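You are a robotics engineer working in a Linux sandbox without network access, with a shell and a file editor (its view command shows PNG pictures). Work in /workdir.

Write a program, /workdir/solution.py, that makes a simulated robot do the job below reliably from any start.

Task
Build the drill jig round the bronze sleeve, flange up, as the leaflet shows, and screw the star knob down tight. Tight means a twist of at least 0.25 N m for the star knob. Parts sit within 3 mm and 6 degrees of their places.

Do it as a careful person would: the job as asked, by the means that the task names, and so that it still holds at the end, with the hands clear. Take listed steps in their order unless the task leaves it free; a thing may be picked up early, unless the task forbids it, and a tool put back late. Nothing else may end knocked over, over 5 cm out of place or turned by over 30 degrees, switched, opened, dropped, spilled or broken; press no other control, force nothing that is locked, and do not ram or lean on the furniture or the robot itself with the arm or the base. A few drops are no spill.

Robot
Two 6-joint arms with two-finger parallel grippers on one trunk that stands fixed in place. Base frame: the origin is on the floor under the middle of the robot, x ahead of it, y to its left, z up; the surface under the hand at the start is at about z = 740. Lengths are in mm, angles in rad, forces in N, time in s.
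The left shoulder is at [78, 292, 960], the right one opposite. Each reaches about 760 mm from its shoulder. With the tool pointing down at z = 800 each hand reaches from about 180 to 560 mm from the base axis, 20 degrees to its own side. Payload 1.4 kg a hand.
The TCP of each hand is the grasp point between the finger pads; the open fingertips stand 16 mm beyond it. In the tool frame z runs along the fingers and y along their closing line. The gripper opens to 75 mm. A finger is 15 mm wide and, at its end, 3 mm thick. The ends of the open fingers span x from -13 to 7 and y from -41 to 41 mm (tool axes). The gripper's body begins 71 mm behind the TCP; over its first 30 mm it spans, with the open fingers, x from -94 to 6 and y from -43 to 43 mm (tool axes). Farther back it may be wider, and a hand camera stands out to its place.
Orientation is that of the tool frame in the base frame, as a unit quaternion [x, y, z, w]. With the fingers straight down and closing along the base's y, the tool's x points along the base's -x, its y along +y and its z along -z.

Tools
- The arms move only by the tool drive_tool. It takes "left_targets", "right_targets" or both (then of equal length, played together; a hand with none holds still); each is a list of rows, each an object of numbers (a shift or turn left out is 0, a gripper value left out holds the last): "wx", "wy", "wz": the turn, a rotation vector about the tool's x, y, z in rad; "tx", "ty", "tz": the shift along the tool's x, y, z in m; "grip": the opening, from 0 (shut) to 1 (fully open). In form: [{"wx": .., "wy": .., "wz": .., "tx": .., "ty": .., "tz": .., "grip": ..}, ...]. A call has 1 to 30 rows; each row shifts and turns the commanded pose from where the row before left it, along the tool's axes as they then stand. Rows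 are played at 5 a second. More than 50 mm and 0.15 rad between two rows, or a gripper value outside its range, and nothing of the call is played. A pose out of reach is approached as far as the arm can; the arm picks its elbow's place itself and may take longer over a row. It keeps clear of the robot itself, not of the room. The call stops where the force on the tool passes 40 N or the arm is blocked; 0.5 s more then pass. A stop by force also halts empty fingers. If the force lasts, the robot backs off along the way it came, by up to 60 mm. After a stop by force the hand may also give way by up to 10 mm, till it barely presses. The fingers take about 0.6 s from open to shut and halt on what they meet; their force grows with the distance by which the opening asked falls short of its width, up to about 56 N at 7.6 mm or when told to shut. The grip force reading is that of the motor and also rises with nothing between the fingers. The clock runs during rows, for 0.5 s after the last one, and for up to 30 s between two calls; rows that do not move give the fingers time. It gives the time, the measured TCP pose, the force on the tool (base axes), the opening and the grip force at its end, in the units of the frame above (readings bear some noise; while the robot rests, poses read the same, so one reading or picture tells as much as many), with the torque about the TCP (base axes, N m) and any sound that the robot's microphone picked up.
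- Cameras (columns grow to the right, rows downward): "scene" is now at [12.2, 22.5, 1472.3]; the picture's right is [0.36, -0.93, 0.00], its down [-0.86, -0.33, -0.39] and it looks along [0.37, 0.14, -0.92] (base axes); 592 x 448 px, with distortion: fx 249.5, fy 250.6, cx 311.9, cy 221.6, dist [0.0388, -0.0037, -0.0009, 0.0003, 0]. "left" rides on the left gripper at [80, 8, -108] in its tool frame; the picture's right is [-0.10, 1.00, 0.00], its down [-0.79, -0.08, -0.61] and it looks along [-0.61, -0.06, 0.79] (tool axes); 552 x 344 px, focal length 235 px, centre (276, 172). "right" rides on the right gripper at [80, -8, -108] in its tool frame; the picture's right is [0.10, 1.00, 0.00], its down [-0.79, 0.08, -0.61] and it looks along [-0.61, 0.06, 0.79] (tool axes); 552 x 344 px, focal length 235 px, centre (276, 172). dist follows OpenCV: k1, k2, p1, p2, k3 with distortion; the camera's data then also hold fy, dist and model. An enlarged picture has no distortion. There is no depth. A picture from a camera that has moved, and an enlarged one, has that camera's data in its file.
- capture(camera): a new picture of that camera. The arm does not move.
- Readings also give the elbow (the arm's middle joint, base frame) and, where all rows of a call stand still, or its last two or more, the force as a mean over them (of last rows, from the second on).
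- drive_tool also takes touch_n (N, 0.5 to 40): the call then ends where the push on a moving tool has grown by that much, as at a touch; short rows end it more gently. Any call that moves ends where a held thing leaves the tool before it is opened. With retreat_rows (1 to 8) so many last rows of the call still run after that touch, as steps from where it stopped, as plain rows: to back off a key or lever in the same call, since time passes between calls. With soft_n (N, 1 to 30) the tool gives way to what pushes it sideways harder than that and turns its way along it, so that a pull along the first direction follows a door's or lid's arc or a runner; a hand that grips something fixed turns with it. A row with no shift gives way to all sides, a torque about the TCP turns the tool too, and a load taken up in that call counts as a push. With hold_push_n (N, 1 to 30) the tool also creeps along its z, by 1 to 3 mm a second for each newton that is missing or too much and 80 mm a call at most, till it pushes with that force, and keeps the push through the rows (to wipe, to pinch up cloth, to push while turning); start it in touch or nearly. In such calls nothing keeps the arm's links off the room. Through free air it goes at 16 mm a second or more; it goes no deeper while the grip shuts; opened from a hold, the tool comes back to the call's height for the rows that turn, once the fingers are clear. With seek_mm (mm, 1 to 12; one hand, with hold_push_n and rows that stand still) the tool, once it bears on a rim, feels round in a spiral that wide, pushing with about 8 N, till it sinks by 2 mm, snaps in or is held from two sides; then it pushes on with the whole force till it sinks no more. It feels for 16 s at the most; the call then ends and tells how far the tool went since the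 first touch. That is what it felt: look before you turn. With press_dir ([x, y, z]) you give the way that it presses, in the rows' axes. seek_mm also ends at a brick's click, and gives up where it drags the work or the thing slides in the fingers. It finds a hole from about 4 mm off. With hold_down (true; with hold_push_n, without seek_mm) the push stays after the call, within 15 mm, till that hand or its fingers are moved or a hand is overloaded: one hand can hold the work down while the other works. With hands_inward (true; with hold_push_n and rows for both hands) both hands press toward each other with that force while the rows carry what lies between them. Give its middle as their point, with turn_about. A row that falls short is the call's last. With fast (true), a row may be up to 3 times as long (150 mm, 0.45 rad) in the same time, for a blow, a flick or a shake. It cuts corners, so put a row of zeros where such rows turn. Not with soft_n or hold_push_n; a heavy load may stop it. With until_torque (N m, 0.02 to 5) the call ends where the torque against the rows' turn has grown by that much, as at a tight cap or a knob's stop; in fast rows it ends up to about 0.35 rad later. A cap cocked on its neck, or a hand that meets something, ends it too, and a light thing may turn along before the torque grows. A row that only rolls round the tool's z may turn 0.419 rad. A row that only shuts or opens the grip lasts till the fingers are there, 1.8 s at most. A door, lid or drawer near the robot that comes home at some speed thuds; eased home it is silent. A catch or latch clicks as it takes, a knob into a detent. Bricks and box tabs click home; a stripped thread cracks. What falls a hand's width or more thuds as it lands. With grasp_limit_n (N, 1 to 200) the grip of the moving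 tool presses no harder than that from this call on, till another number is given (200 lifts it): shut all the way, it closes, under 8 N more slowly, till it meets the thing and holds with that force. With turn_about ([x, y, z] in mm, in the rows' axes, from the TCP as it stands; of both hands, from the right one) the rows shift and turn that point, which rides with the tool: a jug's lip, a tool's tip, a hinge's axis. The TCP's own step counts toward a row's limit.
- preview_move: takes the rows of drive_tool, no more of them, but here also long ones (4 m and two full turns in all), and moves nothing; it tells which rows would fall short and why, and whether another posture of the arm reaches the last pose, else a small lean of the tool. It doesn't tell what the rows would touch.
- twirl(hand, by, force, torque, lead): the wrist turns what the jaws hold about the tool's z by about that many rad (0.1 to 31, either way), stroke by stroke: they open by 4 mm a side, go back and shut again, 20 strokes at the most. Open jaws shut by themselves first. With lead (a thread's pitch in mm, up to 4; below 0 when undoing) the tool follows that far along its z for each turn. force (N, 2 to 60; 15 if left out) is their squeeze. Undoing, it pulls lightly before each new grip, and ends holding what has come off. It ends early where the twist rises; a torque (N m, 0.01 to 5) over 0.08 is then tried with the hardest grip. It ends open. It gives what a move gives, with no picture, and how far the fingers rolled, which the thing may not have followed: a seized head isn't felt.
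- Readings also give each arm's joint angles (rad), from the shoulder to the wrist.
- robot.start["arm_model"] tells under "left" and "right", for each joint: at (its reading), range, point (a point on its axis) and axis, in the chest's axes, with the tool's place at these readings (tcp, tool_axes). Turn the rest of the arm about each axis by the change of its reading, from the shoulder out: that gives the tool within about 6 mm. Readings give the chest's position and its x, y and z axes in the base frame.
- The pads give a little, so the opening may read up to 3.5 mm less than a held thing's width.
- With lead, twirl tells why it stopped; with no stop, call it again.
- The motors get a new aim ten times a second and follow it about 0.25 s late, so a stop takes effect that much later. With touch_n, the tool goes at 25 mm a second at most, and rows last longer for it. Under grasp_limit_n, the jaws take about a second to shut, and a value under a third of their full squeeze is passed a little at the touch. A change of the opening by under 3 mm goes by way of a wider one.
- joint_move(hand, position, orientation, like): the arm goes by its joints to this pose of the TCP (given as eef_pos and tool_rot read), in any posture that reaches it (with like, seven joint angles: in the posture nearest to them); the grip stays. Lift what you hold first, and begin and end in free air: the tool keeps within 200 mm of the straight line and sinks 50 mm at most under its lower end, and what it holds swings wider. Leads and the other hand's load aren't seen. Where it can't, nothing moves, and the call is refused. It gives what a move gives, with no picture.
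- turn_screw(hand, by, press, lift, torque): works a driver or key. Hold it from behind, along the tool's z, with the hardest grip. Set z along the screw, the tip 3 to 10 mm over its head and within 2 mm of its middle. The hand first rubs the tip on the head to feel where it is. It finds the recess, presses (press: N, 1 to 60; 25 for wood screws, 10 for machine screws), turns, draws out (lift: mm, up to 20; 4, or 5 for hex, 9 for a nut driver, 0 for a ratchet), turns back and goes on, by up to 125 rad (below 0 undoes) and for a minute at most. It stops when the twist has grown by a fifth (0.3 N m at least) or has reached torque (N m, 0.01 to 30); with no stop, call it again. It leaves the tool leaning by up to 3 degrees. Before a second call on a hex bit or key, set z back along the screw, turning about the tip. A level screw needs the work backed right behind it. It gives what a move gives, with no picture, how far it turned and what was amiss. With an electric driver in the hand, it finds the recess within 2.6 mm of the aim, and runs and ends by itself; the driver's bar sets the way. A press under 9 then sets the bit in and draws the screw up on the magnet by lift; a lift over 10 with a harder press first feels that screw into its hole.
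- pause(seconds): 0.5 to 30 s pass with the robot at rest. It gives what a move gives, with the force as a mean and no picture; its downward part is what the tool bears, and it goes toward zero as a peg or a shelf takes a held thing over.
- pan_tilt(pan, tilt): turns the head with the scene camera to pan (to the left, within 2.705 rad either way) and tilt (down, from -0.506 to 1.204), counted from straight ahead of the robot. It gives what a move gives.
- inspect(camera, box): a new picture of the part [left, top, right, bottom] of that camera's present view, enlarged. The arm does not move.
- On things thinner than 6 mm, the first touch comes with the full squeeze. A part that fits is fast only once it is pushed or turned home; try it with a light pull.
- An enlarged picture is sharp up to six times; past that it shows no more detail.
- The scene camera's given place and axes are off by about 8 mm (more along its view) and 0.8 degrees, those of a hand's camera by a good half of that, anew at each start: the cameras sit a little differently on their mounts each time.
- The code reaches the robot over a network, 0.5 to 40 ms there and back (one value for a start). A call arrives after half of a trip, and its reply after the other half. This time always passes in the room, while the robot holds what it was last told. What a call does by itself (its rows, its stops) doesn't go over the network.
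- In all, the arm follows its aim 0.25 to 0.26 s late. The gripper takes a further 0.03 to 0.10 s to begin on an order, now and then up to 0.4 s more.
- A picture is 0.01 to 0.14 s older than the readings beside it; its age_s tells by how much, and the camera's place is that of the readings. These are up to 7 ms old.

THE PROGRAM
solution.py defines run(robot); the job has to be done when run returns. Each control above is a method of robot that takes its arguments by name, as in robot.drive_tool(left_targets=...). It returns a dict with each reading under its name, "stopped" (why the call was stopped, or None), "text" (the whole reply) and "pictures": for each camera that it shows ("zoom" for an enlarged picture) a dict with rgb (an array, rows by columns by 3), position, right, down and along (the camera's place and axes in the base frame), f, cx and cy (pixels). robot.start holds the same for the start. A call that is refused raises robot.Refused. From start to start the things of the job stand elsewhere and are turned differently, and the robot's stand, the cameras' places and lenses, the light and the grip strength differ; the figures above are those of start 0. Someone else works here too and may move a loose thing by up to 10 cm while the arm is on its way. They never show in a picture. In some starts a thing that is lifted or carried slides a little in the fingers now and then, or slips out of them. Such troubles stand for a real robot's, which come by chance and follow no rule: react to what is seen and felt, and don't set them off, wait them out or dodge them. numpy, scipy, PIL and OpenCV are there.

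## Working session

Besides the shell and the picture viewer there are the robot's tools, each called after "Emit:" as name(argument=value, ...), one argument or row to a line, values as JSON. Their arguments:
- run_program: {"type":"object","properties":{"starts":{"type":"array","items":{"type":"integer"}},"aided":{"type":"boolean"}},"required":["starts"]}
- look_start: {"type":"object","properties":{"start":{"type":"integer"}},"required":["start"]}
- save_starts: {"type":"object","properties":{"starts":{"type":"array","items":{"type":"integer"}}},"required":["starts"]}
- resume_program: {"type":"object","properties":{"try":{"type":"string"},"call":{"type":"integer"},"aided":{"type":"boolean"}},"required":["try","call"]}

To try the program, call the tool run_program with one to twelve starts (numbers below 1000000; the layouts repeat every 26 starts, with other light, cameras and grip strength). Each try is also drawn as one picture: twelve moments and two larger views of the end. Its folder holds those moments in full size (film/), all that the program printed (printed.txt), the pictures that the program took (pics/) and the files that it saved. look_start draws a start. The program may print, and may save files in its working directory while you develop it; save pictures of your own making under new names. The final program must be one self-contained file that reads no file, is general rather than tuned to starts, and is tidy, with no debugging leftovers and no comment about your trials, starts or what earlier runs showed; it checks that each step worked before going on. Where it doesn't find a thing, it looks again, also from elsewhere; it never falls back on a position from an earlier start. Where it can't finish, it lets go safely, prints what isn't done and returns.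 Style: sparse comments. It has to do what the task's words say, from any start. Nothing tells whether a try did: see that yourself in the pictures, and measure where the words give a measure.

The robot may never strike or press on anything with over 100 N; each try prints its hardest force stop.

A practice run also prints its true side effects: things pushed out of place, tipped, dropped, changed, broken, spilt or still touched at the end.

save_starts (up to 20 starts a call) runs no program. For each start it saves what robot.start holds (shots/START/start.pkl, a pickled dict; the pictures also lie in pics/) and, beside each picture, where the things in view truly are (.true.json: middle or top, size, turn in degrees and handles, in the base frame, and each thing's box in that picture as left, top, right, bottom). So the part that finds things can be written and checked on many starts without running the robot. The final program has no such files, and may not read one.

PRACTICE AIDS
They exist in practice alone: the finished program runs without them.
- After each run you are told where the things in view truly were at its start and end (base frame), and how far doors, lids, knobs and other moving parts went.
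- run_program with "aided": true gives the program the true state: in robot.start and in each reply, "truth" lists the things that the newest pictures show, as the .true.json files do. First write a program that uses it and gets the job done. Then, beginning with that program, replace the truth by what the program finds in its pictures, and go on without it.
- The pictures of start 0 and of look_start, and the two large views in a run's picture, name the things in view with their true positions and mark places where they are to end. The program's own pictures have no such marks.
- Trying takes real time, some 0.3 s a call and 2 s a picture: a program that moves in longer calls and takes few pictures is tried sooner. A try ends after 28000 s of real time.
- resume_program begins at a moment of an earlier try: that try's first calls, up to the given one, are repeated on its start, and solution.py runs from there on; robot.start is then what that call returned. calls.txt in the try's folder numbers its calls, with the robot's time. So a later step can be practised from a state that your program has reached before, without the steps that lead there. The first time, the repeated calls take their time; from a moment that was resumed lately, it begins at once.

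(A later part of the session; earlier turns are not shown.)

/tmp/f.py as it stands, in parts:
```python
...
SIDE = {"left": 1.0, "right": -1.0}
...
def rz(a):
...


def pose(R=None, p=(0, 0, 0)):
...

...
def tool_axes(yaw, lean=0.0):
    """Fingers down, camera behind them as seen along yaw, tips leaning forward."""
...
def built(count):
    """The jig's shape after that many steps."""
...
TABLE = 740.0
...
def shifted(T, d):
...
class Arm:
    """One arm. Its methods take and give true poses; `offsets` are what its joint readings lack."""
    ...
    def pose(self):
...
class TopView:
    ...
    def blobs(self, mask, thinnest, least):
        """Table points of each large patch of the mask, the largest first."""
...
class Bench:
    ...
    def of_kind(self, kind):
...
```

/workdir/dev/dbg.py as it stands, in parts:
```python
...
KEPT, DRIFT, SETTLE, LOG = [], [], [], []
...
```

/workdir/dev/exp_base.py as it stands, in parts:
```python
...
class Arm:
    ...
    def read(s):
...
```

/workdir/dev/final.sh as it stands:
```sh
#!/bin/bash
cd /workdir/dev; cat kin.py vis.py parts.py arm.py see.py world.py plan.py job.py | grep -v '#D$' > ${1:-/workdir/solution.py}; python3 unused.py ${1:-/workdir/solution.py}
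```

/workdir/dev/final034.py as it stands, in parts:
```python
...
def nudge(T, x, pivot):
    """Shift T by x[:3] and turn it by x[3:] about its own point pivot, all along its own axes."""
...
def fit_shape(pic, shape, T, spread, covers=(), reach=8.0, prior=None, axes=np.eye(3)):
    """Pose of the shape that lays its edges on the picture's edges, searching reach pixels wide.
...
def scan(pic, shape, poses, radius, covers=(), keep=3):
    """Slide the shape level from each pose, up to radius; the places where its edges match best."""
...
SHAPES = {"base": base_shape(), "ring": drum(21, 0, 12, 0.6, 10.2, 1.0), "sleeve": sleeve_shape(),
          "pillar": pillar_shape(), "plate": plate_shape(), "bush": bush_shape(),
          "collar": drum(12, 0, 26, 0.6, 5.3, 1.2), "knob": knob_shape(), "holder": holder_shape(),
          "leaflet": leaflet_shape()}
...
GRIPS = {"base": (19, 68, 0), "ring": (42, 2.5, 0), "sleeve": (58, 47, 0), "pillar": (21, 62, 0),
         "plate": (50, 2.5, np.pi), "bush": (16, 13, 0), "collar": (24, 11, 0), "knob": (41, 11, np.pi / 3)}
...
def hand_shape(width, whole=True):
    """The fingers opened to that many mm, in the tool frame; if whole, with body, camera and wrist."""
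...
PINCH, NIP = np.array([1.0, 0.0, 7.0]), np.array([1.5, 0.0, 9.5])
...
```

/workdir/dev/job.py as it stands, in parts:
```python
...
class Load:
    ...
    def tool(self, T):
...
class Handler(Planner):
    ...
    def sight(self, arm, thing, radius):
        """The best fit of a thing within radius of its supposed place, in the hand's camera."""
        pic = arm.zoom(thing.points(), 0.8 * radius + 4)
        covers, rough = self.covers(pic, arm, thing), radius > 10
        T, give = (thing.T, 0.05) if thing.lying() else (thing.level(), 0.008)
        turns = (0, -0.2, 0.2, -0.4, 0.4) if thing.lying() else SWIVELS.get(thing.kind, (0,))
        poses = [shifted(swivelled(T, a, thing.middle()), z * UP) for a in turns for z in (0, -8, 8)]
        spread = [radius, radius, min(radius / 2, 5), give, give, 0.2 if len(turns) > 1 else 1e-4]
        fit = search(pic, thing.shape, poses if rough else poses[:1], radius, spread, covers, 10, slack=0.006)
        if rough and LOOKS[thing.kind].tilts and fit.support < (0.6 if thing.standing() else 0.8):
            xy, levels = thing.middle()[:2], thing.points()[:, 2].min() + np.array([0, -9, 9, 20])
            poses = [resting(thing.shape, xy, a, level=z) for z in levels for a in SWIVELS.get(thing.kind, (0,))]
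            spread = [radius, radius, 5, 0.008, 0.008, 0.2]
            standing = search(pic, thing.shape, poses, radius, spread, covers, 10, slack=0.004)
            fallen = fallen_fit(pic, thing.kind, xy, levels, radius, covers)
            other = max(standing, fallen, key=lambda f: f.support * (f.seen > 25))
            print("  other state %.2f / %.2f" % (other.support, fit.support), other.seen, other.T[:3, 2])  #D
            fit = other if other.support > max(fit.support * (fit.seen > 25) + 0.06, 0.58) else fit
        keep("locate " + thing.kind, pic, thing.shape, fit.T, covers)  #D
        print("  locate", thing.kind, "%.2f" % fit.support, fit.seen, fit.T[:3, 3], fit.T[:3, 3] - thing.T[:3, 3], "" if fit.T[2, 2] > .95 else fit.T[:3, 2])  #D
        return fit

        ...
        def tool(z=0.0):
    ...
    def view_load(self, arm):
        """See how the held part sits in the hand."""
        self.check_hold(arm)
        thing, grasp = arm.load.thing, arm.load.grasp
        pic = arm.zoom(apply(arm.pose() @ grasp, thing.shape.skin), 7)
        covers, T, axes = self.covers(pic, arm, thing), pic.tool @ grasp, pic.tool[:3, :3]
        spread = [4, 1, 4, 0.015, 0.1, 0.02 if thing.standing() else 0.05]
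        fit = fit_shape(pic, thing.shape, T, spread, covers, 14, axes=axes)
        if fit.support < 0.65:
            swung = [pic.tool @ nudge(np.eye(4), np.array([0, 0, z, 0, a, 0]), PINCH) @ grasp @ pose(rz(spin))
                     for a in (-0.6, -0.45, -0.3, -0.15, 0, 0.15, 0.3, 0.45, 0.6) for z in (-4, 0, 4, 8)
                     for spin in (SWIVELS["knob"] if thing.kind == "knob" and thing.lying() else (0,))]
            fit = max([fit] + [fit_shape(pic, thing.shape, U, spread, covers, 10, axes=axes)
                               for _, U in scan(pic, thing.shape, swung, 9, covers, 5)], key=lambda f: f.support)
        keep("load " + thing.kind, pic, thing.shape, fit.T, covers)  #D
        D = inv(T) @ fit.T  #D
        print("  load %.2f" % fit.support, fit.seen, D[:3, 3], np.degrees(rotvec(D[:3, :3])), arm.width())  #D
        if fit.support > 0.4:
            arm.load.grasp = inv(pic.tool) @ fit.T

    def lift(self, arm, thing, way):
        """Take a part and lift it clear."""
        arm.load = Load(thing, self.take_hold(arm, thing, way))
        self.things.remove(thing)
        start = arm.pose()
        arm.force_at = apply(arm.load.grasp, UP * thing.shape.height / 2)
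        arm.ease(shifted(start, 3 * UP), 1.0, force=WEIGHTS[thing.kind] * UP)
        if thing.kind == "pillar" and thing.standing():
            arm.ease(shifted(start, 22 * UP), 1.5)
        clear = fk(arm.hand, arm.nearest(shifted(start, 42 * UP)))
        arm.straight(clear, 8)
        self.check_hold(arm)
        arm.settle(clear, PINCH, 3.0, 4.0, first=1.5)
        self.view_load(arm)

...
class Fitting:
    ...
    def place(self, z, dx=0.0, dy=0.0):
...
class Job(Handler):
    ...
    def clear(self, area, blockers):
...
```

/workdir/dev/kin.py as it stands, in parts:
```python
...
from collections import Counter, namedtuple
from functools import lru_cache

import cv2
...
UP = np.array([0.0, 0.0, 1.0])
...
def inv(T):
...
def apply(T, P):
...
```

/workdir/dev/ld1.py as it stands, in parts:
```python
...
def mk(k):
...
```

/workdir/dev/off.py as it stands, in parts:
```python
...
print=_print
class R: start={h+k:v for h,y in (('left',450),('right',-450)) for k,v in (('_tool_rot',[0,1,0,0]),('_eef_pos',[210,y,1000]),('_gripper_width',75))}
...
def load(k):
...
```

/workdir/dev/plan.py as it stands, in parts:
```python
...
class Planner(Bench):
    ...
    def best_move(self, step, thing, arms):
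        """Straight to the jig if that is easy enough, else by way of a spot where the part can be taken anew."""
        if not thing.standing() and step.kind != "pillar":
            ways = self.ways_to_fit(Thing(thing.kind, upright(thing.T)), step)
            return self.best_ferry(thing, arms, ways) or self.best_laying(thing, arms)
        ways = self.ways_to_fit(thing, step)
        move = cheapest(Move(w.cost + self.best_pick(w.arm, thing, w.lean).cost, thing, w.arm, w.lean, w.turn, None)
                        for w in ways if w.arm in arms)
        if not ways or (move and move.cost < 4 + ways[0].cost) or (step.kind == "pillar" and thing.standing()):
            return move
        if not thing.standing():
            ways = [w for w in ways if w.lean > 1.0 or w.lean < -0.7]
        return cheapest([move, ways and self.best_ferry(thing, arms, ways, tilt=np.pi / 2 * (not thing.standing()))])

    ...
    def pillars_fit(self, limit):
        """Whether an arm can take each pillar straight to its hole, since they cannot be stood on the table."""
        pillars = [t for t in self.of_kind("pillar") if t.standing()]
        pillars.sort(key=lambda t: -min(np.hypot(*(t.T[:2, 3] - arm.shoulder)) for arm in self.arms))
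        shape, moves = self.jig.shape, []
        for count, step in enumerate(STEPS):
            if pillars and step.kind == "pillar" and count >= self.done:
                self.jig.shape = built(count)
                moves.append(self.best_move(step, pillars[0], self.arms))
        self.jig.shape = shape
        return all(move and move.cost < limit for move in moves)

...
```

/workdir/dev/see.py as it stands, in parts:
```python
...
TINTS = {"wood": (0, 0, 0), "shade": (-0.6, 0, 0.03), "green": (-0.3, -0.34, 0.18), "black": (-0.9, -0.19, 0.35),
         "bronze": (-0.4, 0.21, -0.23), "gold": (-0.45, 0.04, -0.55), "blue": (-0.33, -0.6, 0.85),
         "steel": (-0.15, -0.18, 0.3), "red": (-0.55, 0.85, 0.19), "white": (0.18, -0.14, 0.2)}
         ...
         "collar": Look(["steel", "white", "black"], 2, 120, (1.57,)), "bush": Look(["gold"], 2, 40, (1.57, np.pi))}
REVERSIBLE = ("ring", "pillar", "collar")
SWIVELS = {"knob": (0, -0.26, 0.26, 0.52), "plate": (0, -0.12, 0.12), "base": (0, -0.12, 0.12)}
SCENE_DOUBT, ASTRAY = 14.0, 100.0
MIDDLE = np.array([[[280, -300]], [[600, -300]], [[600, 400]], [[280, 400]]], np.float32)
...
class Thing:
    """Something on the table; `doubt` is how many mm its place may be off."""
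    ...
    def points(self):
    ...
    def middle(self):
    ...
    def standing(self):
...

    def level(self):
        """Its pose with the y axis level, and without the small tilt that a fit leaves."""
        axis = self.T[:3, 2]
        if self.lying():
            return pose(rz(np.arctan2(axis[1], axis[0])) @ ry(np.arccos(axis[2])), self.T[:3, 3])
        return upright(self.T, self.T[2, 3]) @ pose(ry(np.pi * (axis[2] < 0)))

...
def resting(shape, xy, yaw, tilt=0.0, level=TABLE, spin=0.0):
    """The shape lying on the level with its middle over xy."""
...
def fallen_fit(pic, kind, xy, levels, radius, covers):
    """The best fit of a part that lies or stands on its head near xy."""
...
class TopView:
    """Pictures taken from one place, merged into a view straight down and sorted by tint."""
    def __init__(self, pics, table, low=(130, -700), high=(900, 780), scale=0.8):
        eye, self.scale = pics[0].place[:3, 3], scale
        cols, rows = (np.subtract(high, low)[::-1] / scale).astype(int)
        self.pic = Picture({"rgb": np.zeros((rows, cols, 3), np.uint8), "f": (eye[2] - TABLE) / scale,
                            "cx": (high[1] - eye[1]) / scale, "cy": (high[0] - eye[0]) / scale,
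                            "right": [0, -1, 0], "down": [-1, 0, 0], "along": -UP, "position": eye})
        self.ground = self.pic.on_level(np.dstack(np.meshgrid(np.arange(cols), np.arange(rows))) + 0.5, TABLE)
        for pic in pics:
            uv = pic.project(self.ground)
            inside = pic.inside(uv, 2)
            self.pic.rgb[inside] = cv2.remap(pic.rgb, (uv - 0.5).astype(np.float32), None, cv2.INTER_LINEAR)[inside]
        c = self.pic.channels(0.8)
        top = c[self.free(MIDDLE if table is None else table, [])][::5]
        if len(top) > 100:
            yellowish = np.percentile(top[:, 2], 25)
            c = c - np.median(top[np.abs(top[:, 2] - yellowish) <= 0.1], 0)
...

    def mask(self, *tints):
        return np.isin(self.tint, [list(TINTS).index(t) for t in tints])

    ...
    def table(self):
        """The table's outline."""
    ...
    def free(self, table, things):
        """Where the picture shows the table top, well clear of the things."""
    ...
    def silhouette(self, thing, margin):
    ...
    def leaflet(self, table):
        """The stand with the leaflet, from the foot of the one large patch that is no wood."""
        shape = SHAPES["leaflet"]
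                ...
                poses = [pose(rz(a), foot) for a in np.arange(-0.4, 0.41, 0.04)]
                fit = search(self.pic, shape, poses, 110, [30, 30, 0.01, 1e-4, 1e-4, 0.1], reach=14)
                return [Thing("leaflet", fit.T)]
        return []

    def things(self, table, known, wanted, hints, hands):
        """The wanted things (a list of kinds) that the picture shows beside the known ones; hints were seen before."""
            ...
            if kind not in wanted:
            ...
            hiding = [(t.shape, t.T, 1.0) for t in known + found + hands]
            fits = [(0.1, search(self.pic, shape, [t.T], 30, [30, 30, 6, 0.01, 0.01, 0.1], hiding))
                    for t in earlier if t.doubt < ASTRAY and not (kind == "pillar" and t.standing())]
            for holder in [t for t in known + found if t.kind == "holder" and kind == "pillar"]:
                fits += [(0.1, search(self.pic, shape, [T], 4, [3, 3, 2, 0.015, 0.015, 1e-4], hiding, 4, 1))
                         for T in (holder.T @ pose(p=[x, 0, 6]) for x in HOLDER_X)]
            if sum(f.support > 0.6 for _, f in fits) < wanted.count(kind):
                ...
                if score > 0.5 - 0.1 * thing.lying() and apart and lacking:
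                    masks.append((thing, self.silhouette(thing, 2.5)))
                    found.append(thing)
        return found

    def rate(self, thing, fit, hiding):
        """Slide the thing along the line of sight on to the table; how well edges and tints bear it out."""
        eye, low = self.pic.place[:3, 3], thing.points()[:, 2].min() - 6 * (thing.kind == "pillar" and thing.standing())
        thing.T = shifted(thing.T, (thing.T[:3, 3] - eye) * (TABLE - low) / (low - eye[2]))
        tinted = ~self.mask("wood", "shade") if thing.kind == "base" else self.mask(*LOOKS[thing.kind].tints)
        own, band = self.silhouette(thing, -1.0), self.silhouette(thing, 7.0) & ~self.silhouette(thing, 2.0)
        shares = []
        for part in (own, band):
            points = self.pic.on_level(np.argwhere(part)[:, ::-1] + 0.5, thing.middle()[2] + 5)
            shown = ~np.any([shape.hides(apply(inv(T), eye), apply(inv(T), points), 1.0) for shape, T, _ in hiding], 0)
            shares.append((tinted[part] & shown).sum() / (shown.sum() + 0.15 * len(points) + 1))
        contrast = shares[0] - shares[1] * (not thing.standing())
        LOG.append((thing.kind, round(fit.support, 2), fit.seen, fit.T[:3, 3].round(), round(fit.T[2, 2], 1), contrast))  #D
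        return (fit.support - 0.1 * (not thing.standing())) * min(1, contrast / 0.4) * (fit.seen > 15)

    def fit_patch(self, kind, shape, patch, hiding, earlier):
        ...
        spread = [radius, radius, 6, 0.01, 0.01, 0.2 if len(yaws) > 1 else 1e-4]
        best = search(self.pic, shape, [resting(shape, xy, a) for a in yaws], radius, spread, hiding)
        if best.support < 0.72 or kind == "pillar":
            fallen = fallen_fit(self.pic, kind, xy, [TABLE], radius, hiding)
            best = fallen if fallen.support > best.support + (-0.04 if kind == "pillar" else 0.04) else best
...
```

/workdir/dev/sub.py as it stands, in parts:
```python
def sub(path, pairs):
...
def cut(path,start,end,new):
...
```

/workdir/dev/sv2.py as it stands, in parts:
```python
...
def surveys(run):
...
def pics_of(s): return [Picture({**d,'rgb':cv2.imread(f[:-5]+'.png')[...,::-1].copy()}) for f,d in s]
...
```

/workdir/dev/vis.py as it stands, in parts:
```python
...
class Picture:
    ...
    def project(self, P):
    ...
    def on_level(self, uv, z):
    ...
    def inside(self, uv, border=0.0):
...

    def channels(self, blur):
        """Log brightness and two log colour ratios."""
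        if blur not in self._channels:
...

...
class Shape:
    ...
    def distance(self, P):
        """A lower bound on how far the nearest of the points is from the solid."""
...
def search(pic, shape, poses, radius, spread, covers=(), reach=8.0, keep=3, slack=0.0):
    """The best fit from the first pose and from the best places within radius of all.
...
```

View /workdir/pics/a.png

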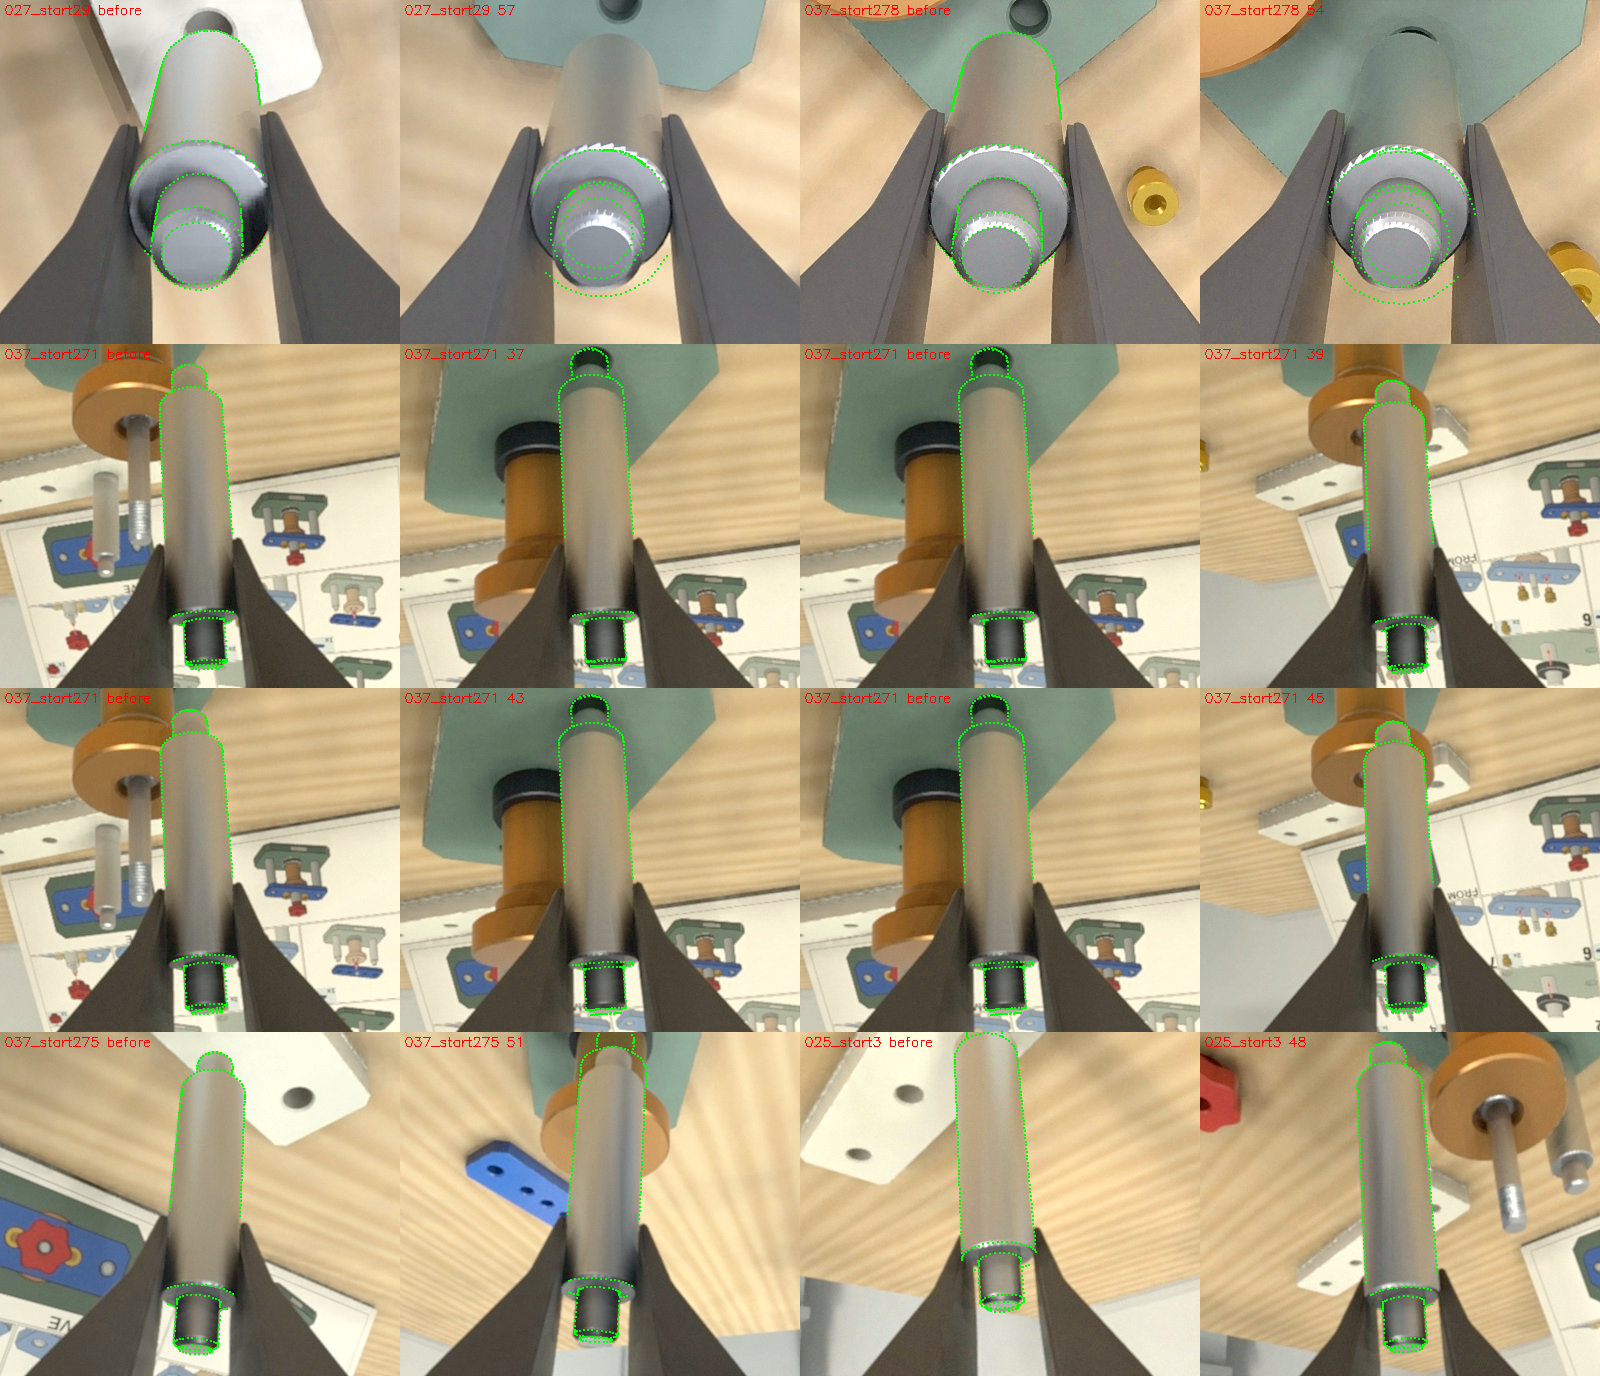

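```bash
cd /workdir/dev && cat > ld3.py <<'EOF'
exec(open('ld1.py').read().split("out=[]")[0])
L=pickle.load(open('/tmp/loads.pkl','rb'))
def cands(pic,kind,grasp,full=True):
    shape=SHAPES[kind]; covers=[(hand_shape(int(GRIPS[kind][0]-1),False),pic.tool,1.0)]
    T,axes=pic.tool@grasp,pic.tool[:3,:3]; spread=[4,1,4,.015,.1,.02]
    c=[fit_shape(pic,shape,T,spread,covers,4,axes=axes),fit_shape(pic,shape,T,spread,covers,14,axes=axes)]
    if c[1].support<.65:
        sw=[pic.tool@nudge(np.eye(4),np.array([0,0,z,0,a,0]),PINCH)@grasp for a in (-.6,-.45,-.3,-.15,0,.15,.3,.45,.6) for z in (-4,0,4,8)]
        c+=[fit_shape(pic,shape,U,spread,covers,10,axes=axes) for _,U in scan(pic,shape,sw,9,covers,5)]
    return [(f.support,inv(pic.tool)@f.T) for f in c]
part=int(sys.argv[1]); rng=np.random.default_rng(part); R=[]
bad={(r,i) for r,i in [('027_start29',57),('037_start278',54),('037_start271',37),('037_start271',43),('037_start275',51)]}
after_bad={('027_start29',59),('037_start271',39),('037_start271',45),('037_start275',53)}
for n,(run,i,a,b) in enumerate(L):
    if n%2!=part or (run,i) in after_bad or (run=='037_start278' and 54<i<84) or (run=='027_start29' and 57<i<70): continue
    kind=b['tag'][5:]
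    if kind!='pillar' and n%6>1: continue
    pic=mk(b); g0=inv(a['tool'])@a['T']; g1=inv(b['tool'])@b['T']
    rec=dict(run=run,i=i,kind=kind,g0=g0,g1=g1,bad=(run,i) in bad,c=cands(pic,kind,g0))
    truth=g0 if rec['bad'] else g1
    x=np.zeros(6); m=rng.integers(3)
    if m==0: x[4]=rng.choice([-1,1])*rng.uniform(.02,.08)
    elif m==1: x[4]=rng.choice([-1,1])*rng.uniform(.08,.4)
    else: x[[0,2]]=rng.normal(0,1,2); x*=rng.uniform(1.5,7)/np.linalg.norm(x)
    gp=nudge(np.eye(4),x,PINCH)@truth
    rec.update(truth=truth,gp=gp,m=m,cp=cands(pic,kind,gp)); R.append(rec)
pickle.dump(R,open(f'/tmp/ld3_{part}.pkl','wb'))
EOF
export OMP_NUM_THREADS=1 OPENBLAS_NUM_THREADS=1; (timeout 570 python3 ld3.py 0 & timeout 570 python3 ld3.py 1; wait); ls -la /tmp/ld3_*
```

```text
-rw-r--r-- 1 agent agent 599845 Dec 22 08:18 /tmp/ld3_0.pkl
-rw-r--r-- 1 agent agent 588130 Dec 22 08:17 /tmp/ld3_1.pkl
```

```bash
cd /workdir/dev && cat > ld4.py <<'EOF'
exec(open('off.py').read())
R=sum((pickle.load(open(f'/tmp/ld3_{p}.pkl','rb')) for p in (0,1)),[])
def dist(kind,A,B):
    P=np.array([[0,0,0],[0,0,SHAPES[kind].height]]) if kind!='plate' else np.array([[56,0,0],[-56,0,0.]])
    return np.linalg.norm(apply(A,P)-apply(B,P),axis=1).max()
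def foot(kind,A,B):
    D=inv(A)@B; return np.hypot(*D[:2,3])
def pick(c,g,kind,k,cap,tight):
    c=c if tight else c[1:]
    return max(c,key=lambda f:f[0]-min(cap,k*dist(kind,f[1],g)))[1]
print(len(R))
for r in R:
    if r['bad']: print(r['run'],r['i'],[(round(s,2),round(dist(r['kind'],g,r['g0']),1)) for s,g in r['c']])
for kinds in (['pillar'],['ring','sleeve','plate','bush','collar','knob']):
  S=[r for r in R if r['kind'] in kinds]; print(kinds,len(S))
  for k,cap,tight in ((0,0,0),(0,0,1),(.005,.1,1),(.01,.06,1),(.01,.1,1),(.01,.15,1),(.015,.12,1),(.02,.1,1),(.02,.15,1),(.03,.15,1),(.03,.2,1)):
    fp=[foot(r['kind'],pick(r['c'],r['g0'],r['kind'],k,cap,tight),r['truth']) for r in S]
    fn=np.array([foot(r['kind'],pick(r['cp'],r['gp'],r['kind'],k,cap,tight),r['truth']) for r in S]); m=np.array([r['m'] for r in S])
    fp=np.array(fp)
    print(k,cap,tight,'real: >1.5mm',(fp>1.5).sum(),'>4',(fp>4).sum(),'| perturbed >2mm by mode',[round((fn[m==j]>2).mean(),2) for j in range(3)],'>5',[round((fn[m==j]>5).mean(),2) for j in range(3)])
EOF
python3 ld4.py
```

```text
661
027_start29 57 [(0.56, np.float64(0.1)), (0.57, np.float64(0.1)), (0.56, np.float64(0.1)), (0.67, np.float64(30.0)), (0.57, np.float64(0.1)), (0.56, np.float64(0.1)), (0.67, np.float64(30.0))]
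037_start271 37 [(0.58, np.float64(0.4)), (0.58, np.float64(0.5)), (0.58, np.float64(0.4)), (0.53, np.float64(4.5)), (0.53, np.float64(11.6)), (0.62, np.float64(7.0)), (0.58, np.float64(2.9))]
037_start271 43 [(0.58, np.float64(0.7)), (0.58, np.float64(0.6)), (0.58, np.float64(0.6)), (0.54, np.float64(4.8)), (0.51, np.float64(11.7)), (0.63, np.float64(6.1)), (0.57, np.float64(4.9))]
037_start275 51 [(0.57, np.float64(2.8)), (0.59, np.float64(2.4)), (0.59, np.float64(2.3)), (0.56, np.float64(2.6)), (0.59, np.float64(4.4)), (0.57, np.float64(2.7)), (0.62, np.float64(9.5))]
037_start278 54 [(0.59, np.float64(0.1)), (0.59, np.float64(0.1)), (0.67, np.float64(30.8)), (0.66, np.float64(30.2)), (0.59, np.float64(0.1)), (0.46, np.float64(30.8)), (0.7, np.float64(31.8))]
['pillar'] 390
0 0 0 real: >1.5mm 8 >4 8 | perturbed >2mm by mode [np.float64(0.04), np.float64(0.11), np.float64(0.03)] >5 [np.float64(0.04), np.float64(0.08), np.float64(0.02)]
0 0 1 real: >1.5mm 8 >4 8 | perturbed >2mm by mode [np.float64(0.04), np.float64(0.11), np.float64(0.03)] >5 [np.float64(0.04), np.float64(0.08), np.float64(0.02)]
0.005 0.1 1 real: >1.5mm 4 >4 3 | perturbed >2mm by mode [np.float64(0.04), np.float64(0.11), np.float64(0.02)] >5 [np.float64(0.03), np.float64(0.09), np.float64(0.01)]
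0.01 0.06 1 real: >1.5mm 5 >4 3 | perturbed >2mm by mode [np.float64(0.04), np.float64(0.11), np.float64(0.03)] >5 [np.float64(0.04), np.float64(0.08), np.float64(0.02)]
0.01 0.1 1 real: >1.5mm 4 >4 2 | perturbed >2mm by mode [np.float64(0.04), np.float64(0.11), np.float64(0.03)] >5 [np.float64(0.03), np.float64(0.09), np.float64(0.02)]
0.01 0.15 1 real: >1.5mm 2 >4 0 | perturbed >2mm by mode [np.float64(0.03), np.float64(0.14), np.float64(0.02)] >5 [np.float64(0.02), np.float64(0.11), np.float64(0.01)]
0.015 0.12 1 real: >1.5mm 2 >4 0 | perturbed >2mm by mode [np.float64(0.06), np.float64(0.11), np.float64(0.02)] >5 [np.float64(0.03), np.float64(0.09), np.float64(0.01)]
0.02 0.1 1 real: >1.5mm 4 >4 2 | perturbed >2mm by mode [np.float64(0.07), np.float64(0.11), np.float64(0.03)] >5 [np.float64(0.04), np.float64(0.08), np.float64(0.02)]
0.02 0.15 1 real: >1.5mm 2 >4 0 | perturbed >2mm by mode [np.float64(0.06), np.float64(0.11), np.float64(0.01)] >5 [np.float64(0.03), np.float64(0.09), np.float64(0.0)]
0.03 0.15 1 real: >1.5mm 2 >4 0 | perturbed >2mm by mode [np.float64(0.11), np.float64(0.11), np.float64(0.02)] >5 [np.float64(0.04), np.float64(0.08), np.float64(0.01)]
0.03 0.2 1 real: >1.5mm 3 >4 0 | perturbed >2mm by mode [np.float64(0.1), np.float64(0.12), np.float64(0.01)] >5 [np.float64(0.02), np.float64(0.09), np.float64(0.0)]
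['ring', 'sleeve', 'plate', 'bush', 'collar', 'knob'] 271
0 0 0 real: >1.5mm 2 >4 0 | perturbed >2mm by mode [np.float64(0.01), np.float64(0.0), np.float64(0.01)] >5 [np.float64(0.0), np.float64(0.0), np.float64(0.01)]
0 0 1 real: >1.5mm 2 >4 0 | perturbed >2mm by mode [np.float64(0.01), np.float64(0.0), np.float64(0.01)] >5 [np.float64(0.0), np.float64(0.0), np.float64(0.01)]
0.005 0.1 1 real: >1.5mm 0 >4 0 | perturbed >2mm by mode [np.float64(0.01), np.float64(0.0), np.float64(0.01)] >5 [np.float64(0.0), np.float64(0.0), np.float64(0.01)]
0.01 0.06 1 real: >1.5mm 0 >4 0 | perturbed >2mm by mode [np.float64(0.0), np.float64(0.0), np.float64(0.01)] >5 [np.float64(0.0), np.float64(0.0), np.float64(0.01)]
0.01 0.1 1 real: >1.5mm 0 >4 0 | perturbed >2mm by mode [np.float64(0.0), np.float64(0.0), np.float64(0.01)] >5 [np.float64(0.0), np.float64(0.0), np.float64(0.01)]
0.01 0.15 1 real: >1.5mm 0 >4 0 | perturbed >2mm by mode [np.float64(0.0), np.float64(0.0), np.float64(0.01)] >5 [np.float64(0.0), np.float64(0.0), np.float64(0.01)]
0.015 0.12 1 real: >1.5mm 0 >4 0 | perturbed >2mm by mode [np.float64(0.0), np.float64(0.0), np.float64(0.01)] >5 [np.float64(0.0), np.float64(0.0), np.float64(0.01)]
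0.02 0.1 1 real: >1.5mm 1 >4 0 | perturbed >2mm by mode [np.float64(0.0), np.float64(0.0), np.float64(0.01)] >5 [np.float64(0.0), np.float64(0.0), np.float64(0.01)]
0.02 0.15 1 real: >1.5mm 1 >4 0 | perturbed >2mm by mode [np.float64(0.0), np.float64(0.0), np.float64(0.01)] >5 [np.float64(0.0), np.float64(0.0), np.float64(0.01)]
0.03 0.15 1 real: >1.5mm 1 >4 0 | perturbed >2mm by mode [np.float64(0.0), np.float64(0.0), np.float64(0.01)] >5 [np.float64(0.0), np.float64(0.0), np.float64(0.01)]
0.03 0.2 1 real: >1.5mm 1 >4 0 | perturbed >2mm by mode [np.float64(0.0), np.float64(0.0), np.float64(0.01)] >5 [np.float64(0.0), np.float64(0.0), np.float64(0.01)]
```

```bash
cd /workdir/dev && cat > fix38.py <<'EOF'
from sub import sub, cut
sub('job.py', [
('''            fit = max([fit] + [fit_shape(pic, thing.shape, U, spread, covers, 10, axes=axes)
                               for _, U in scan(pic, thing.shape, swung, 9, covers, 5)], key=lambda f: f.support)
''','''            fits = [fit_shape(pic, thing.shape, U, spread, covers, 10, axes=axes)
                    for _, U in scan(pic, thing.shape, swung, 9, covers, 5)]
            # A shiny part mirrors what is round it, so a new pose has to fit clearly better than the old one.
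            fit = max([fit] + fits, key=lambda f: f.support - 0.015 * min(np.linalg.norm(f.T[:3, 3] - T[:3, 3]), 10))
'''),
])
sub('kin.py', [('from functools import lru_cache', 'from copy import copy\nfrom functools import lru_cache')])
sub('vis.py', [
('''    def channels(self, blur):
''','''    def around(self, point, half):
        """The part of the picture within that many pixels of a point."""
        u, v = np.clip(self.project(point) - half, 0, np.maximum(self.size - 2 * half, 0)).astype(int)
        part = copy(self)
        part.rgb, part.centre = self.rgb[v:v + 2 * half, u:u + 2 * half], self.centre - [u, v]
        part.size, part._channels, part._steps = np.array(part.rgb.shape[1::-1]), {}, {}
        return part

    def channels(self, blur):
'''),
])
cut('see.py', '        self.ground = self.pic.on_level(', '    def mask(self, *tints):', '''        self.ground = np.full((rows, cols, 3), TABLE, np.float32)
        self.ground[..., 0] = high[0] - scale * (np.arange(rows)[:, None] + 0.5)
        self.ground[..., 1] = high[1] - scale * (np.arange(cols) + 0.5)
        bands = [slice(k, k + 32) for k in range(0, rows, 32)]
        for band, pic in product(bands, pics):
            uv = pic.project(self.ground[band])
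            seen = cv2.remap(pic.rgb, (uv - 0.5).astype(np.float32), None, cv2.INTER_LINEAR)
            np.copyto(self.pic.rgb[band], seen, where=pic.inside(uv, 2)[..., None])
        c = self.pic.channels(0.8)
        top = c[self.free(MIDDLE if table is None else table, [])][::5]
        wood = np.median(top[np.abs(top[:, 2] - np.percentile(top[:, 2], 25)) <= 0.1], 0) if len(top) > 100 else 0
        tints, weights = np.float32(list(TINTS.values())) + wood, np.float32([0.04, 1, 1])
        self.tint = np.vstack([np.uint8(np.argmin([np.square(c[b] - t) @ weights for t in tints], 0)) for b in bands])

    def near(self, shape, point):
        """As much of the picture as a search for the shape round a point needs."""
        return self.pic.around(point, int((min(np.ptp(shape.skin, axis=0).max(), 280) + 90) / self.scale))

''')
sub('kin.py', [('from functools import lru_cache', 'from functools import lru_cache\nfrom itertools import product')])
sub('see.py', [
('''                fit = search(self.pic, shape, poses, 110, [30, 30, 0.01, 1e-4, 1e-4, 0.1], reach=14)
                return [Thing("leaflet", fit.T)]
''','''                pic = self.near(shape, foot + 130 * UP)
                return [Thing("leaflet", search(pic, shape, poses, 110, [30, 30, 0.01, 1e-4, 1e-4, 0.1], reach=14).T)]
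'''),
('''            fits = [(0.1, search(self.pic, shape, [t.T], 30, [30, 30, 6, 0.01, 0.01, 0.1], hiding))
''','''            fits = [(0.1, search(self.near(shape, t.middle()), shape, [t.T], 30, [30, 30, 6, 0.01, 0.01, 0.1], hiding))
'''),
('''                fits += [(0.1, search(self.pic, shape, [T], 4, [3, 3, 2, 0.015, 0.015, 1e-4], hiding, 4, 1))
''','''                pic = self.near(holder.shape, holder.middle())
                fits += [(0.1, search(pic, shape, [T], 4, [3, 3, 2, 0.015, 0.015, 1e-4], hiding, 4, 1))
'''),
('''        best = search(self.pic, shape, [resting(shape, xy, a) for a in yaws], radius, spread, hiding)
''','''        pic = self.near(shape, np.r_[xy, TABLE + shape.height / 2])
        best = search(pic, shape, [resting(shape, xy, a) for a in yaws], radius, spread, hiding)
'''),
('fallen = fallen_fit(self.pic, kind,', 'fallen = fallen_fit(pic, kind,'),
('''                    masks.append((thing, self.silhouette(thing, 2.5)))
                    found.append(thing)
        return found

''','''                    masks.append((thing, self.silhouette(thing, 2.5)))
                    self.prop(thing, [t for t in known + found if t.kind in ("base", "holder", "plate")])
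                    found.append(thing)
        return found

    def slid(self, thing, level):
        """The thing's pose, slid along the line of sight till it rests on that level."""
        eye, low = self.pic.place[:3, 3], thing.points()[:, 2].min() - 6 * (thing.kind == "pillar" and thing.standing())
        return shifted(thing.T, (thing.T[:3, 3] - eye) * (level - low) / (low - eye[2]))

    def prop(self, thing, slabs):
        """Raise a part that seems to be inside one of the slabs on to it."""
        if thing.kind not in ("base", "holder") and not (thing.kind == "pillar" and thing.standing()):
            poses = [self.slid(thing, TABLE + z) for z in (0, 6, 12, 20)]
            thing.T = next((T for T in poses
                            if all(t.shape.distance(apply(inv(t.T) @ T, thing.shape.skin)) > -4 for t in slabs)), thing.T)

'''),
('''        """Slide the thing along the line of sight on to the table; how well edges and tints bear it out."""
        eye, low = self.pic.place[:3, 3], thing.points()[:, 2].min() - 6 * (thing.kind == "pillar" and thing.standing())
        thing.T = shifted(thing.T, (thing.T[:3, 3] - eye) * (TABLE - low) / (low - eye[2]))
''','''        """Slide the thing on to the table; how well edges and tints bear it out."""
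        eye, thing.T = self.pic.place[:3, 3], self.slid(thing, TABLE)
'''),
])
EOF
python3 fix38.py && ./final.sh /tmp/f.py; python3 mem.py
```

```text
unused def run
lines 2263 long [994]
import 104 MB now; peak 103 t 1.0
pics 110 MB now; peak 109 t 1.1
top 205 MB now; peak 204 t 3.8
table 206 MB now; peak 205 t 3.9
leaflet 243 MB now; peak 243 t 7.5
things 247 MB now; peak 247 t 24.2
[('base', 395.9, 134.7), ('holder', 564.2, -145.7), ('plate', 571.7, 240.3), ('sleeve', 459.2, 293.1), ('knob', 675.8, -148.6), ('ring', 369.5, 291.4), ('pillar', 558.4, -118.7), ('pillar', 545.9, -63.9), ('collar', 607.9, 100.7), ('bush', 388.9, -37.3), ('bush', 348.9, -8.3)]
freed 119 MB now; peak 247 t 24.2
```

```bash
cd /workdir/dev && cat > fix39.py <<'EOF'
from sub import sub, cut
cut('see.py','    def slid(self, thing, level):','    def rate(self, thing, fit, hiding):','''    def slid(self, thing, level):
        """The thing's pose, slid along the line of sight till it rests on that level."""
        eye, low = self.pic.place[:3, 3], thing.points()[:, 2].min() - 6 * thing.plugged()
        return shifted(thing.T, (thing.T[:3, 3] - eye) * (level - low) / (low - eye[2]))

    def prop(self, thing, slabs):
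        """Raise a part that seems to be inside one of the slabs on to it."""
        for T in (self.slid(thing, TABLE + z) for z in (0, 6, 12, 20)):
            if all(t.shape.distance(apply(inv(t.T) @ T, thing.shape.skin)) > -5 for t in slabs):
                thing.T = T
                return

''')
sub('see.py', [
('''                    self.prop(thing, [t for t in known + found if t.kind in ("base", "holder", "plate")])
''','''                    if kind not in SLABS and not thing.plugged():
                        self.prop(thing, [t for t in known + found if t.kind in SLABS])
'''),
('REVERSIBLE = ("ring", "pillar", "collar")', 'REVERSIBLE, SLABS = ("ring", "pillar", "collar"), ("base", "holder")'),
('''    def level(self):
''','''    def plugged(self):
        """Whether it is a pillar that stands in a hole."""
        return self.kind == "pillar" and self.standing()

    def level(self):
'''),
('if t.doubt < ASTRAY and not (kind == "pillar" and t.standing())]', 'if t.doubt < ASTRAY and not t.plugged()]'),
])
sub('job.py', [
('''            xy, levels = thing.middle()[:2], thing.points()[:, 2].min() + np.array([0, -9, 9, 20])
''','''            xy, low = thing.middle()[:2], thing.points()[:, 2].min()
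            levels = low + np.array([0, -9, 9, 20 if low < TABLE + 12 else -20])
'''),
('if thing.kind == "pillar" and thing.standing():', 'if thing.plugged():'),
])
sub('plan.py', [('(step.kind == "pillar" and thing.standing()):', 'thing.plugged():'),
 ('pillars = [t for t in self.of_kind("pillar") if t.standing()]', 'pillars = [t for t in self.things if t.plugged()]')])
EOF
python3 fix39.py && ./final.sh /tmp/f.py; cat > sv4.py <<'EOF'
exec(open('sv2.py').read().split("if __name__")[0])
class RR: start={h+k:v for h,y in (('left',1),('right',-1)) for k,v in (('_tool_rot',Rot.from_matrix(tool_axes(.8*y,.1)).as_quat()),('_eef_pos',[215,520*y,1000]),('_gripper_width',75))}
hands=[Thing('hand',Arm(RR,h).pose(),hand_shape(75)) for h in SIDE]
for run,b,n,ks,want in (('037_start278',(-7,308,111),3,(1,3,4),['pillar']),('033_start48',(-18,415,-231),2,(2,4),['pillar','pillar'])):
  S=surveys('/workdir/runs/'+run)
  for k in ks:
    LOG.clear(); p=TopView(pics_of(S[k]),None); tab=p.table(); lf=p.leaflet(tab)
    base=Thing('base',pose(rz(np.radians(b[0])),[b[1],b[2],740]),built(n))
    th=p.things(tab,lf,['base','holder','plate','knob','collar','bush','bush']+want,[base],hands)
    print(run,k,[(t.kind,*t.middle().round().tolist(),round(t.T[2,2],2)) for t in th if t.kind=='pillar'],len(th),[round(t.points()[:,2].min()) for t in th])
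EOF
export OMP_NUM_THREADS=1 OPENBLAS_NUM_THREADS=1; python3 sv4.py & python3 sv2.py $(cd ../runs; ls -d 037_* 034_*) > /tmp/sv_new.txt; wait; cut -c1-260 /tmp/sv_new.txt
```

```text
unused def run
lines 2269 long []
037_start278 1 [('pillar', 466.0, -232.0, 771.0, np.float64(-0.03))] 8 [740, 740, 740, 740, 760, 740, 740, 740]
037_start278 3 [('pillar', 456.0, -234.0, 771.0, np.float64(-0.02))] 8 [740, 740, 740, 740, 760, 740, 740, 740]
037_start278 4 [('pillar', 254.0, 117.0, 795.0, np.float64(1.0))] 8 [740, 740, 740, 740, 746, 740, 740, 740]
033_start48 2 [('pillar', 551.0, -164.0, 795.0, np.float64(1.0)), ('pillar', 436.0, 0.0, 750.0, np.float64(0.0))] 9 [740, 740, 740, 740, 746, 740, 740, 740, 740]
033_start48 4 [('pillar', 551.0, -164.0, 795.0, np.float64(1.0)), ('pillar', 436.0, 0.0, 751.0, np.float64(0.0))] 9 [740, 740, 740, 740, 746, 740, 740, 740, 740]
034_start24 15s 1  [] [] bas:0.83/0.82 hol:0.68/0.84 pla:0.80/0.81 sle:0.67/0.86 kno:0.82/0.84 rin:0.74/0.73 pil:0.66/0.80 pil:0.64/0.73 col:0.72/0.48 bus:0.60/0.86 bus:0.68/0.87
034_start25 16s 0  [] [] bas:0.84/0.86 hol:0.72/0.87 pla:0.78/0.84 sle:0.75/0.87 kno:0.87/0.87 kno:0.41/0.47(0.6) rin:0.80/0.72 rin:0.47/0.17(0.0) pil:0.70/0.77 pil:0.74/0.62 col:0.70/0.45 bus:0.68/0.86 bus:0.74/0.86
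034_start260 18s 1  [] [] bas:0.80/0.85 hol:0.73/0.86 pla:0.81/0.78 sle:0.77/0.87 kno:0.70/0.74 rin:0.81/0.72 pil:0.78/0.76 pil:0.72/0.59 col:0.72/0.60 bus:0.72/0.86 bus:0.70/0.86
034_start261 12s 1  [] [] bas:0.80/0.87 hol:0.74/0.86 pla:0.81/0.86 sle:0.77/0.87 kno:0.90/0.87 rin:0.81/0.71 pil:0.68/0.75 pil:0.67/0.60 col:0.74/0.50 bus:0.73/0.86 bus:0.75/0.86
034_start262 14s 1  [] [] bas:0.82/0.86 hol:0.70/0.85 pla:0.83/0.86 sle:0.79/0.87 kno:0.86/0.86 rin:0.83/0.66 pil:0.61/0.82 pil:0.64/0.67 col:0.76/0.49 col:0.52/0.22(0.0) bus:0.74/0.86 bus:0.74/0.86
034_start263 13s 1  [] [] bas:0.84/0.86 hol:0.74/0.87 pla:0.84/0.85 sle:0.79/0.86 kno:0.86/0.86 rin:0.85/0.75 pil:0.69/0.82 pil:0.76/0.66 col:0.79/0.49 bus:0.74/0.86 bus:0.72/0.86
034_start264 16s 1  [] [] bas:0.86/0.83 hol:0.71/0.86 pla:0.84/0.83 sle:0.81/0.87 kno:0.89/0.85 rin:0.73/0.54(0.0) rin:0.83/0.73 pil:0.81/0.64 pil:0.80/0.49 col:0.78/0.54 bus:0.77/0.86 bus:0.81/0.85
034_start265 13s 1  [] [] bas:0.86/0.84 hol:0.74/0.87 pla:0.84/0.83 sle:0.80/0.87 kno:0.91/0.86 rin:0.82/0.67 pil:0.76/0.79 pil:0.79/0.72 col:0.76/0.56 col:0.48/0.29(-0.0) bus:0.80/0.84 bus:0.80/0.87
034_start266 15s 1  [] [] bas:0.84/0.84 hol:0.71/0.87 pla:0.79/0.85 sle:0.76/0.87 kno:0.89/0.86 rin:0.78/0.74 pil:0.76/0.76 pil:0.79/0.61 col:0.73/0.56 col:0.56/0.31(-0.0) bus:0.70/0.87 bus:0.74/0.86
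034_start267 15s 1  [] [] bas:0.84/0.86 hol:0.74/0.86 pla:0.82/0.82 sle:0.76/0.87 kno:0.89/0.87 rin:0.82/0.71 pil:0.68/0.75 pil:0.76/0.64 col:0.67/0.58 col:0.51/0.33(-0.0) bus:0.75/0.86 bus:0.73/0.86
034_start268 16s 1  [] [] bas:0.82/0.86 hol:0.73/0.87 pla:0.79/0.80 sle:0.73/0.87 kno:0.84/0.87 rin:0.77/0.68 pil:0.70/0.77 pil:0.71/0.66 col:0.76/0.48 bus:0.71/0.86 bus:0.69/0.85
034_start269 13s 1  [] [] bas:0.85/0.83 hol:0.73/0.86 pla:0.79/0.80 sle:0.74/0.86 kno:0.85/0.87 rin:0.75/0.72 pil:0.72/0.76 pil:0.73/0.65 col:0.74/0.54 bus:0.61/0.85 bus:0.65/0.85
037_start270 13s 1  [] [] bas:0.83/0.83 hol:0.73/0.87 pla:0.76/0.85 sle:0.72/0.87 kno:0.88/0.87 rin:0.79/0.68 pil:0.66/0.79 pil:0.71/0.72 col:0.76/0.61 col:0.51/0.22(-0.0) bus:0.64/0.87 bus:0.70/0.85
037_start271 14s 1  [] [] bas:0.84/0.84 hol:0.72/0.86 pla:0.74/0.84 sle:0.69/0.86 kno:0.81/0.86 rin:0.79/0.73 pil:0.67/0.81 pil:0.67/0.75 col:0.71/0.48 col:0.51/0.26(0.0) bus:0.68/0.85 bus:0.70/0.86
037_start272 15s 1  [] [] bas:0.83/0.85 hol:0.74/0.74 pla:0.79/0.80 sle:0.76/0.87 kno:0.89/0.86 rin:0.55/0.15(0.0) rin:0.56/0.50(-0.0) rin:0.80/0.71 pil:0.79/0.66 pil:0.77/0.60 col:0.77/0.47 col:0.49/0.33(0.0) bus:0.73/0.85 bus:0.72/0.85
037_start273 10s 1  [] [] bas:0.85/0.85 hol:0.69/0.87 pla:0.78/0.86 sle:0.67/0.87 kno:0.89/0.87 rin:0.81/0.66 pil:0.77/0.77 pil:0.78/0.65 col:0.72/0.58 bus:0.77/0.87 bus:0.79/0.86
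037_start274 10s 1  [] [] bas:0.69/0.86 hol:0.74/0.86 pla:0.79/0.85 sle:0.78/0.87 kno:0.90/0.85 rin:0.79/0.72 pil:0.75/0.79 pil:0.77/0.73 col:0.80/0.48 col:0.48/0.21(0.0) bus:0.76/0.87 bus:0.72/0.83
037_start275 12s 1  [] [] bas:0.83/0.85 hol:0.74/0.86 pla:0.79/0.84 sle:0.77/0.86 kno:0.83/0.85 rin:0.78/0.72 pil:0.71/0.82 pil:0.72/0.67 col:0.74/0.54 col:0.43/0.18(0.0) bus:0.66/0.87 bus:0.68/0.85
037_start276 18s 1  [] [] bas:0.80/0.81 hol:0.71/0.74 pla:0.78/0.80 sle:0.78/0.87 kno:0.91/0.86 rin:0.53/0.17(-0.0) rin:0.84/0.68 rin:0.66/0.54(0.0) pil:0.81/0.73 pil:0.80/0.62 col:0.76/0.52 bus:0.76/0.86 bus:0.73/0.86
037_start277 15s 1  [] [] bas:0.82/0.84 hol:0.75/0.86 pla:0.82/0.84 sle:0.77/0.87 kno:0.90/0.86 rin:0.84/0.69 pil:0.72/0.75 pil:0.74/0.71 col:0.75/0.43 col:0.49/0.24(0.0) bus:0.74/0.87 bus:0.74/0.85
037_start278 16s 1  [] [] bas:0.81/0.85 hol:0.72/0.86 pla:0.76/0.85 sle:0.76/0.87 kno:0.82/0.86 rin:0.78/0.69 pil:0.65/0.82 pil:0.66/0.72 col:0.73/0.62 bus:0.71/0.86 bus:0.67/0.85
037_start279 12s 1  [] [] bas:0.82/0.87 hol:0.74/0.86 pla:0.76/0.86 sle:0.74/0.87 kno:0.90/0.87 rin:0.82/0.70 pil:0.73/0.72 pil:0.76/0.59 col:0.73/0.59 bus:0.75/0.87 bus:0.79/0.87
037_start280 14s 1  [] [] bas:0.83/0.82 hol:0.75/0.86 pla:0.83/0.81 sle:0.77/0.86 kno:0.86/0.86 rin:0.83/0.73 pil:0.68/0.82 pil:0.71/0.70 col:0.74/0.55 col:0.55/0.32(0.0) bus:0.71/0.86 bus:0.71/0.85
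037_start281 12s 1  [] [] bas:0.79/0.86 hol:0.68/0.84 pla:0.82/0.84 sle:0.78/0.87 kno:0.87/0.87 rin:0.83/0.80 pil:0.68/0.64 pil:0.69/0.45 col:0.73/0.44 bus:0.69/0.86 bus:0.71/0.84
```

```bash
cd /workdir/dev && ./final.sh /tmp/f.py; cat > lf.py <<'EOF'
exec(open('sv2.py').read().split("if __name__")[0])
for run in ('034_start25','035_start25'):
    p=TopView(pics_of(surveys('/workdir/runs/'+run)[0]),None); tab=p.table()
    for patch in p.blobs(p.free(tab, []) & ~p.mask("wood", "shade"), 60, 10000):
        print(run,len(patch)*.64,patch[:,:2].min(0),patch[:,:2].max(0))
    print(len(p.leaflet(tab)))
cv2.imwrite('/workdir/pics/a.png',cv2.resize(p.pic.rgb[...,::-1],None,fx=.6,fy=.6))
EOF
python3 lf.py; grep STOCK ../runs/035_start25/log.txt | cut -c1-150 | head -3
```

```text
unused def run
lines 2269 long []
034_start25 32631.68 [ 782.8 -178. ] [899.6 162. ]
034_start25 13735.68 [ 582.  -232.4] [677.2 -15.6]
034_start25 12853.76 [383.6 -62.8] [534.   35.6]
0
035_start25 32593.920000000002 [ 782.8 -178. ] [899.6 162. ]
035_start25 13725.44 [ 582.  -232.4] [676.4 -15.6]
035_start25 13047.04 [383.6 -62.8] [534.8  35.6]
0
STOCK [('base', 462, -12), ('holder', 621, -122), ('plate', 595, 373), ('sleeve', 430, 372), ('knob', 638, 119), ('ring', 411, 200), ('pillar', 637, -
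STOCK [('leaflet', 798, 52), ('base', 451, -170), ('holder', 621, -122), ('plate', 595, 373), ('sleeve', 422, -29, 'LYING'), ('knob', 638, 119), ('pil
STOCK [('leaflet', 798, 52), ('base', 451, -170), ('holder', 619, -122), ('plate', 465, -60), ('knob', 638, 119), ('collar', 528, 158), ('bush', 437, 
```

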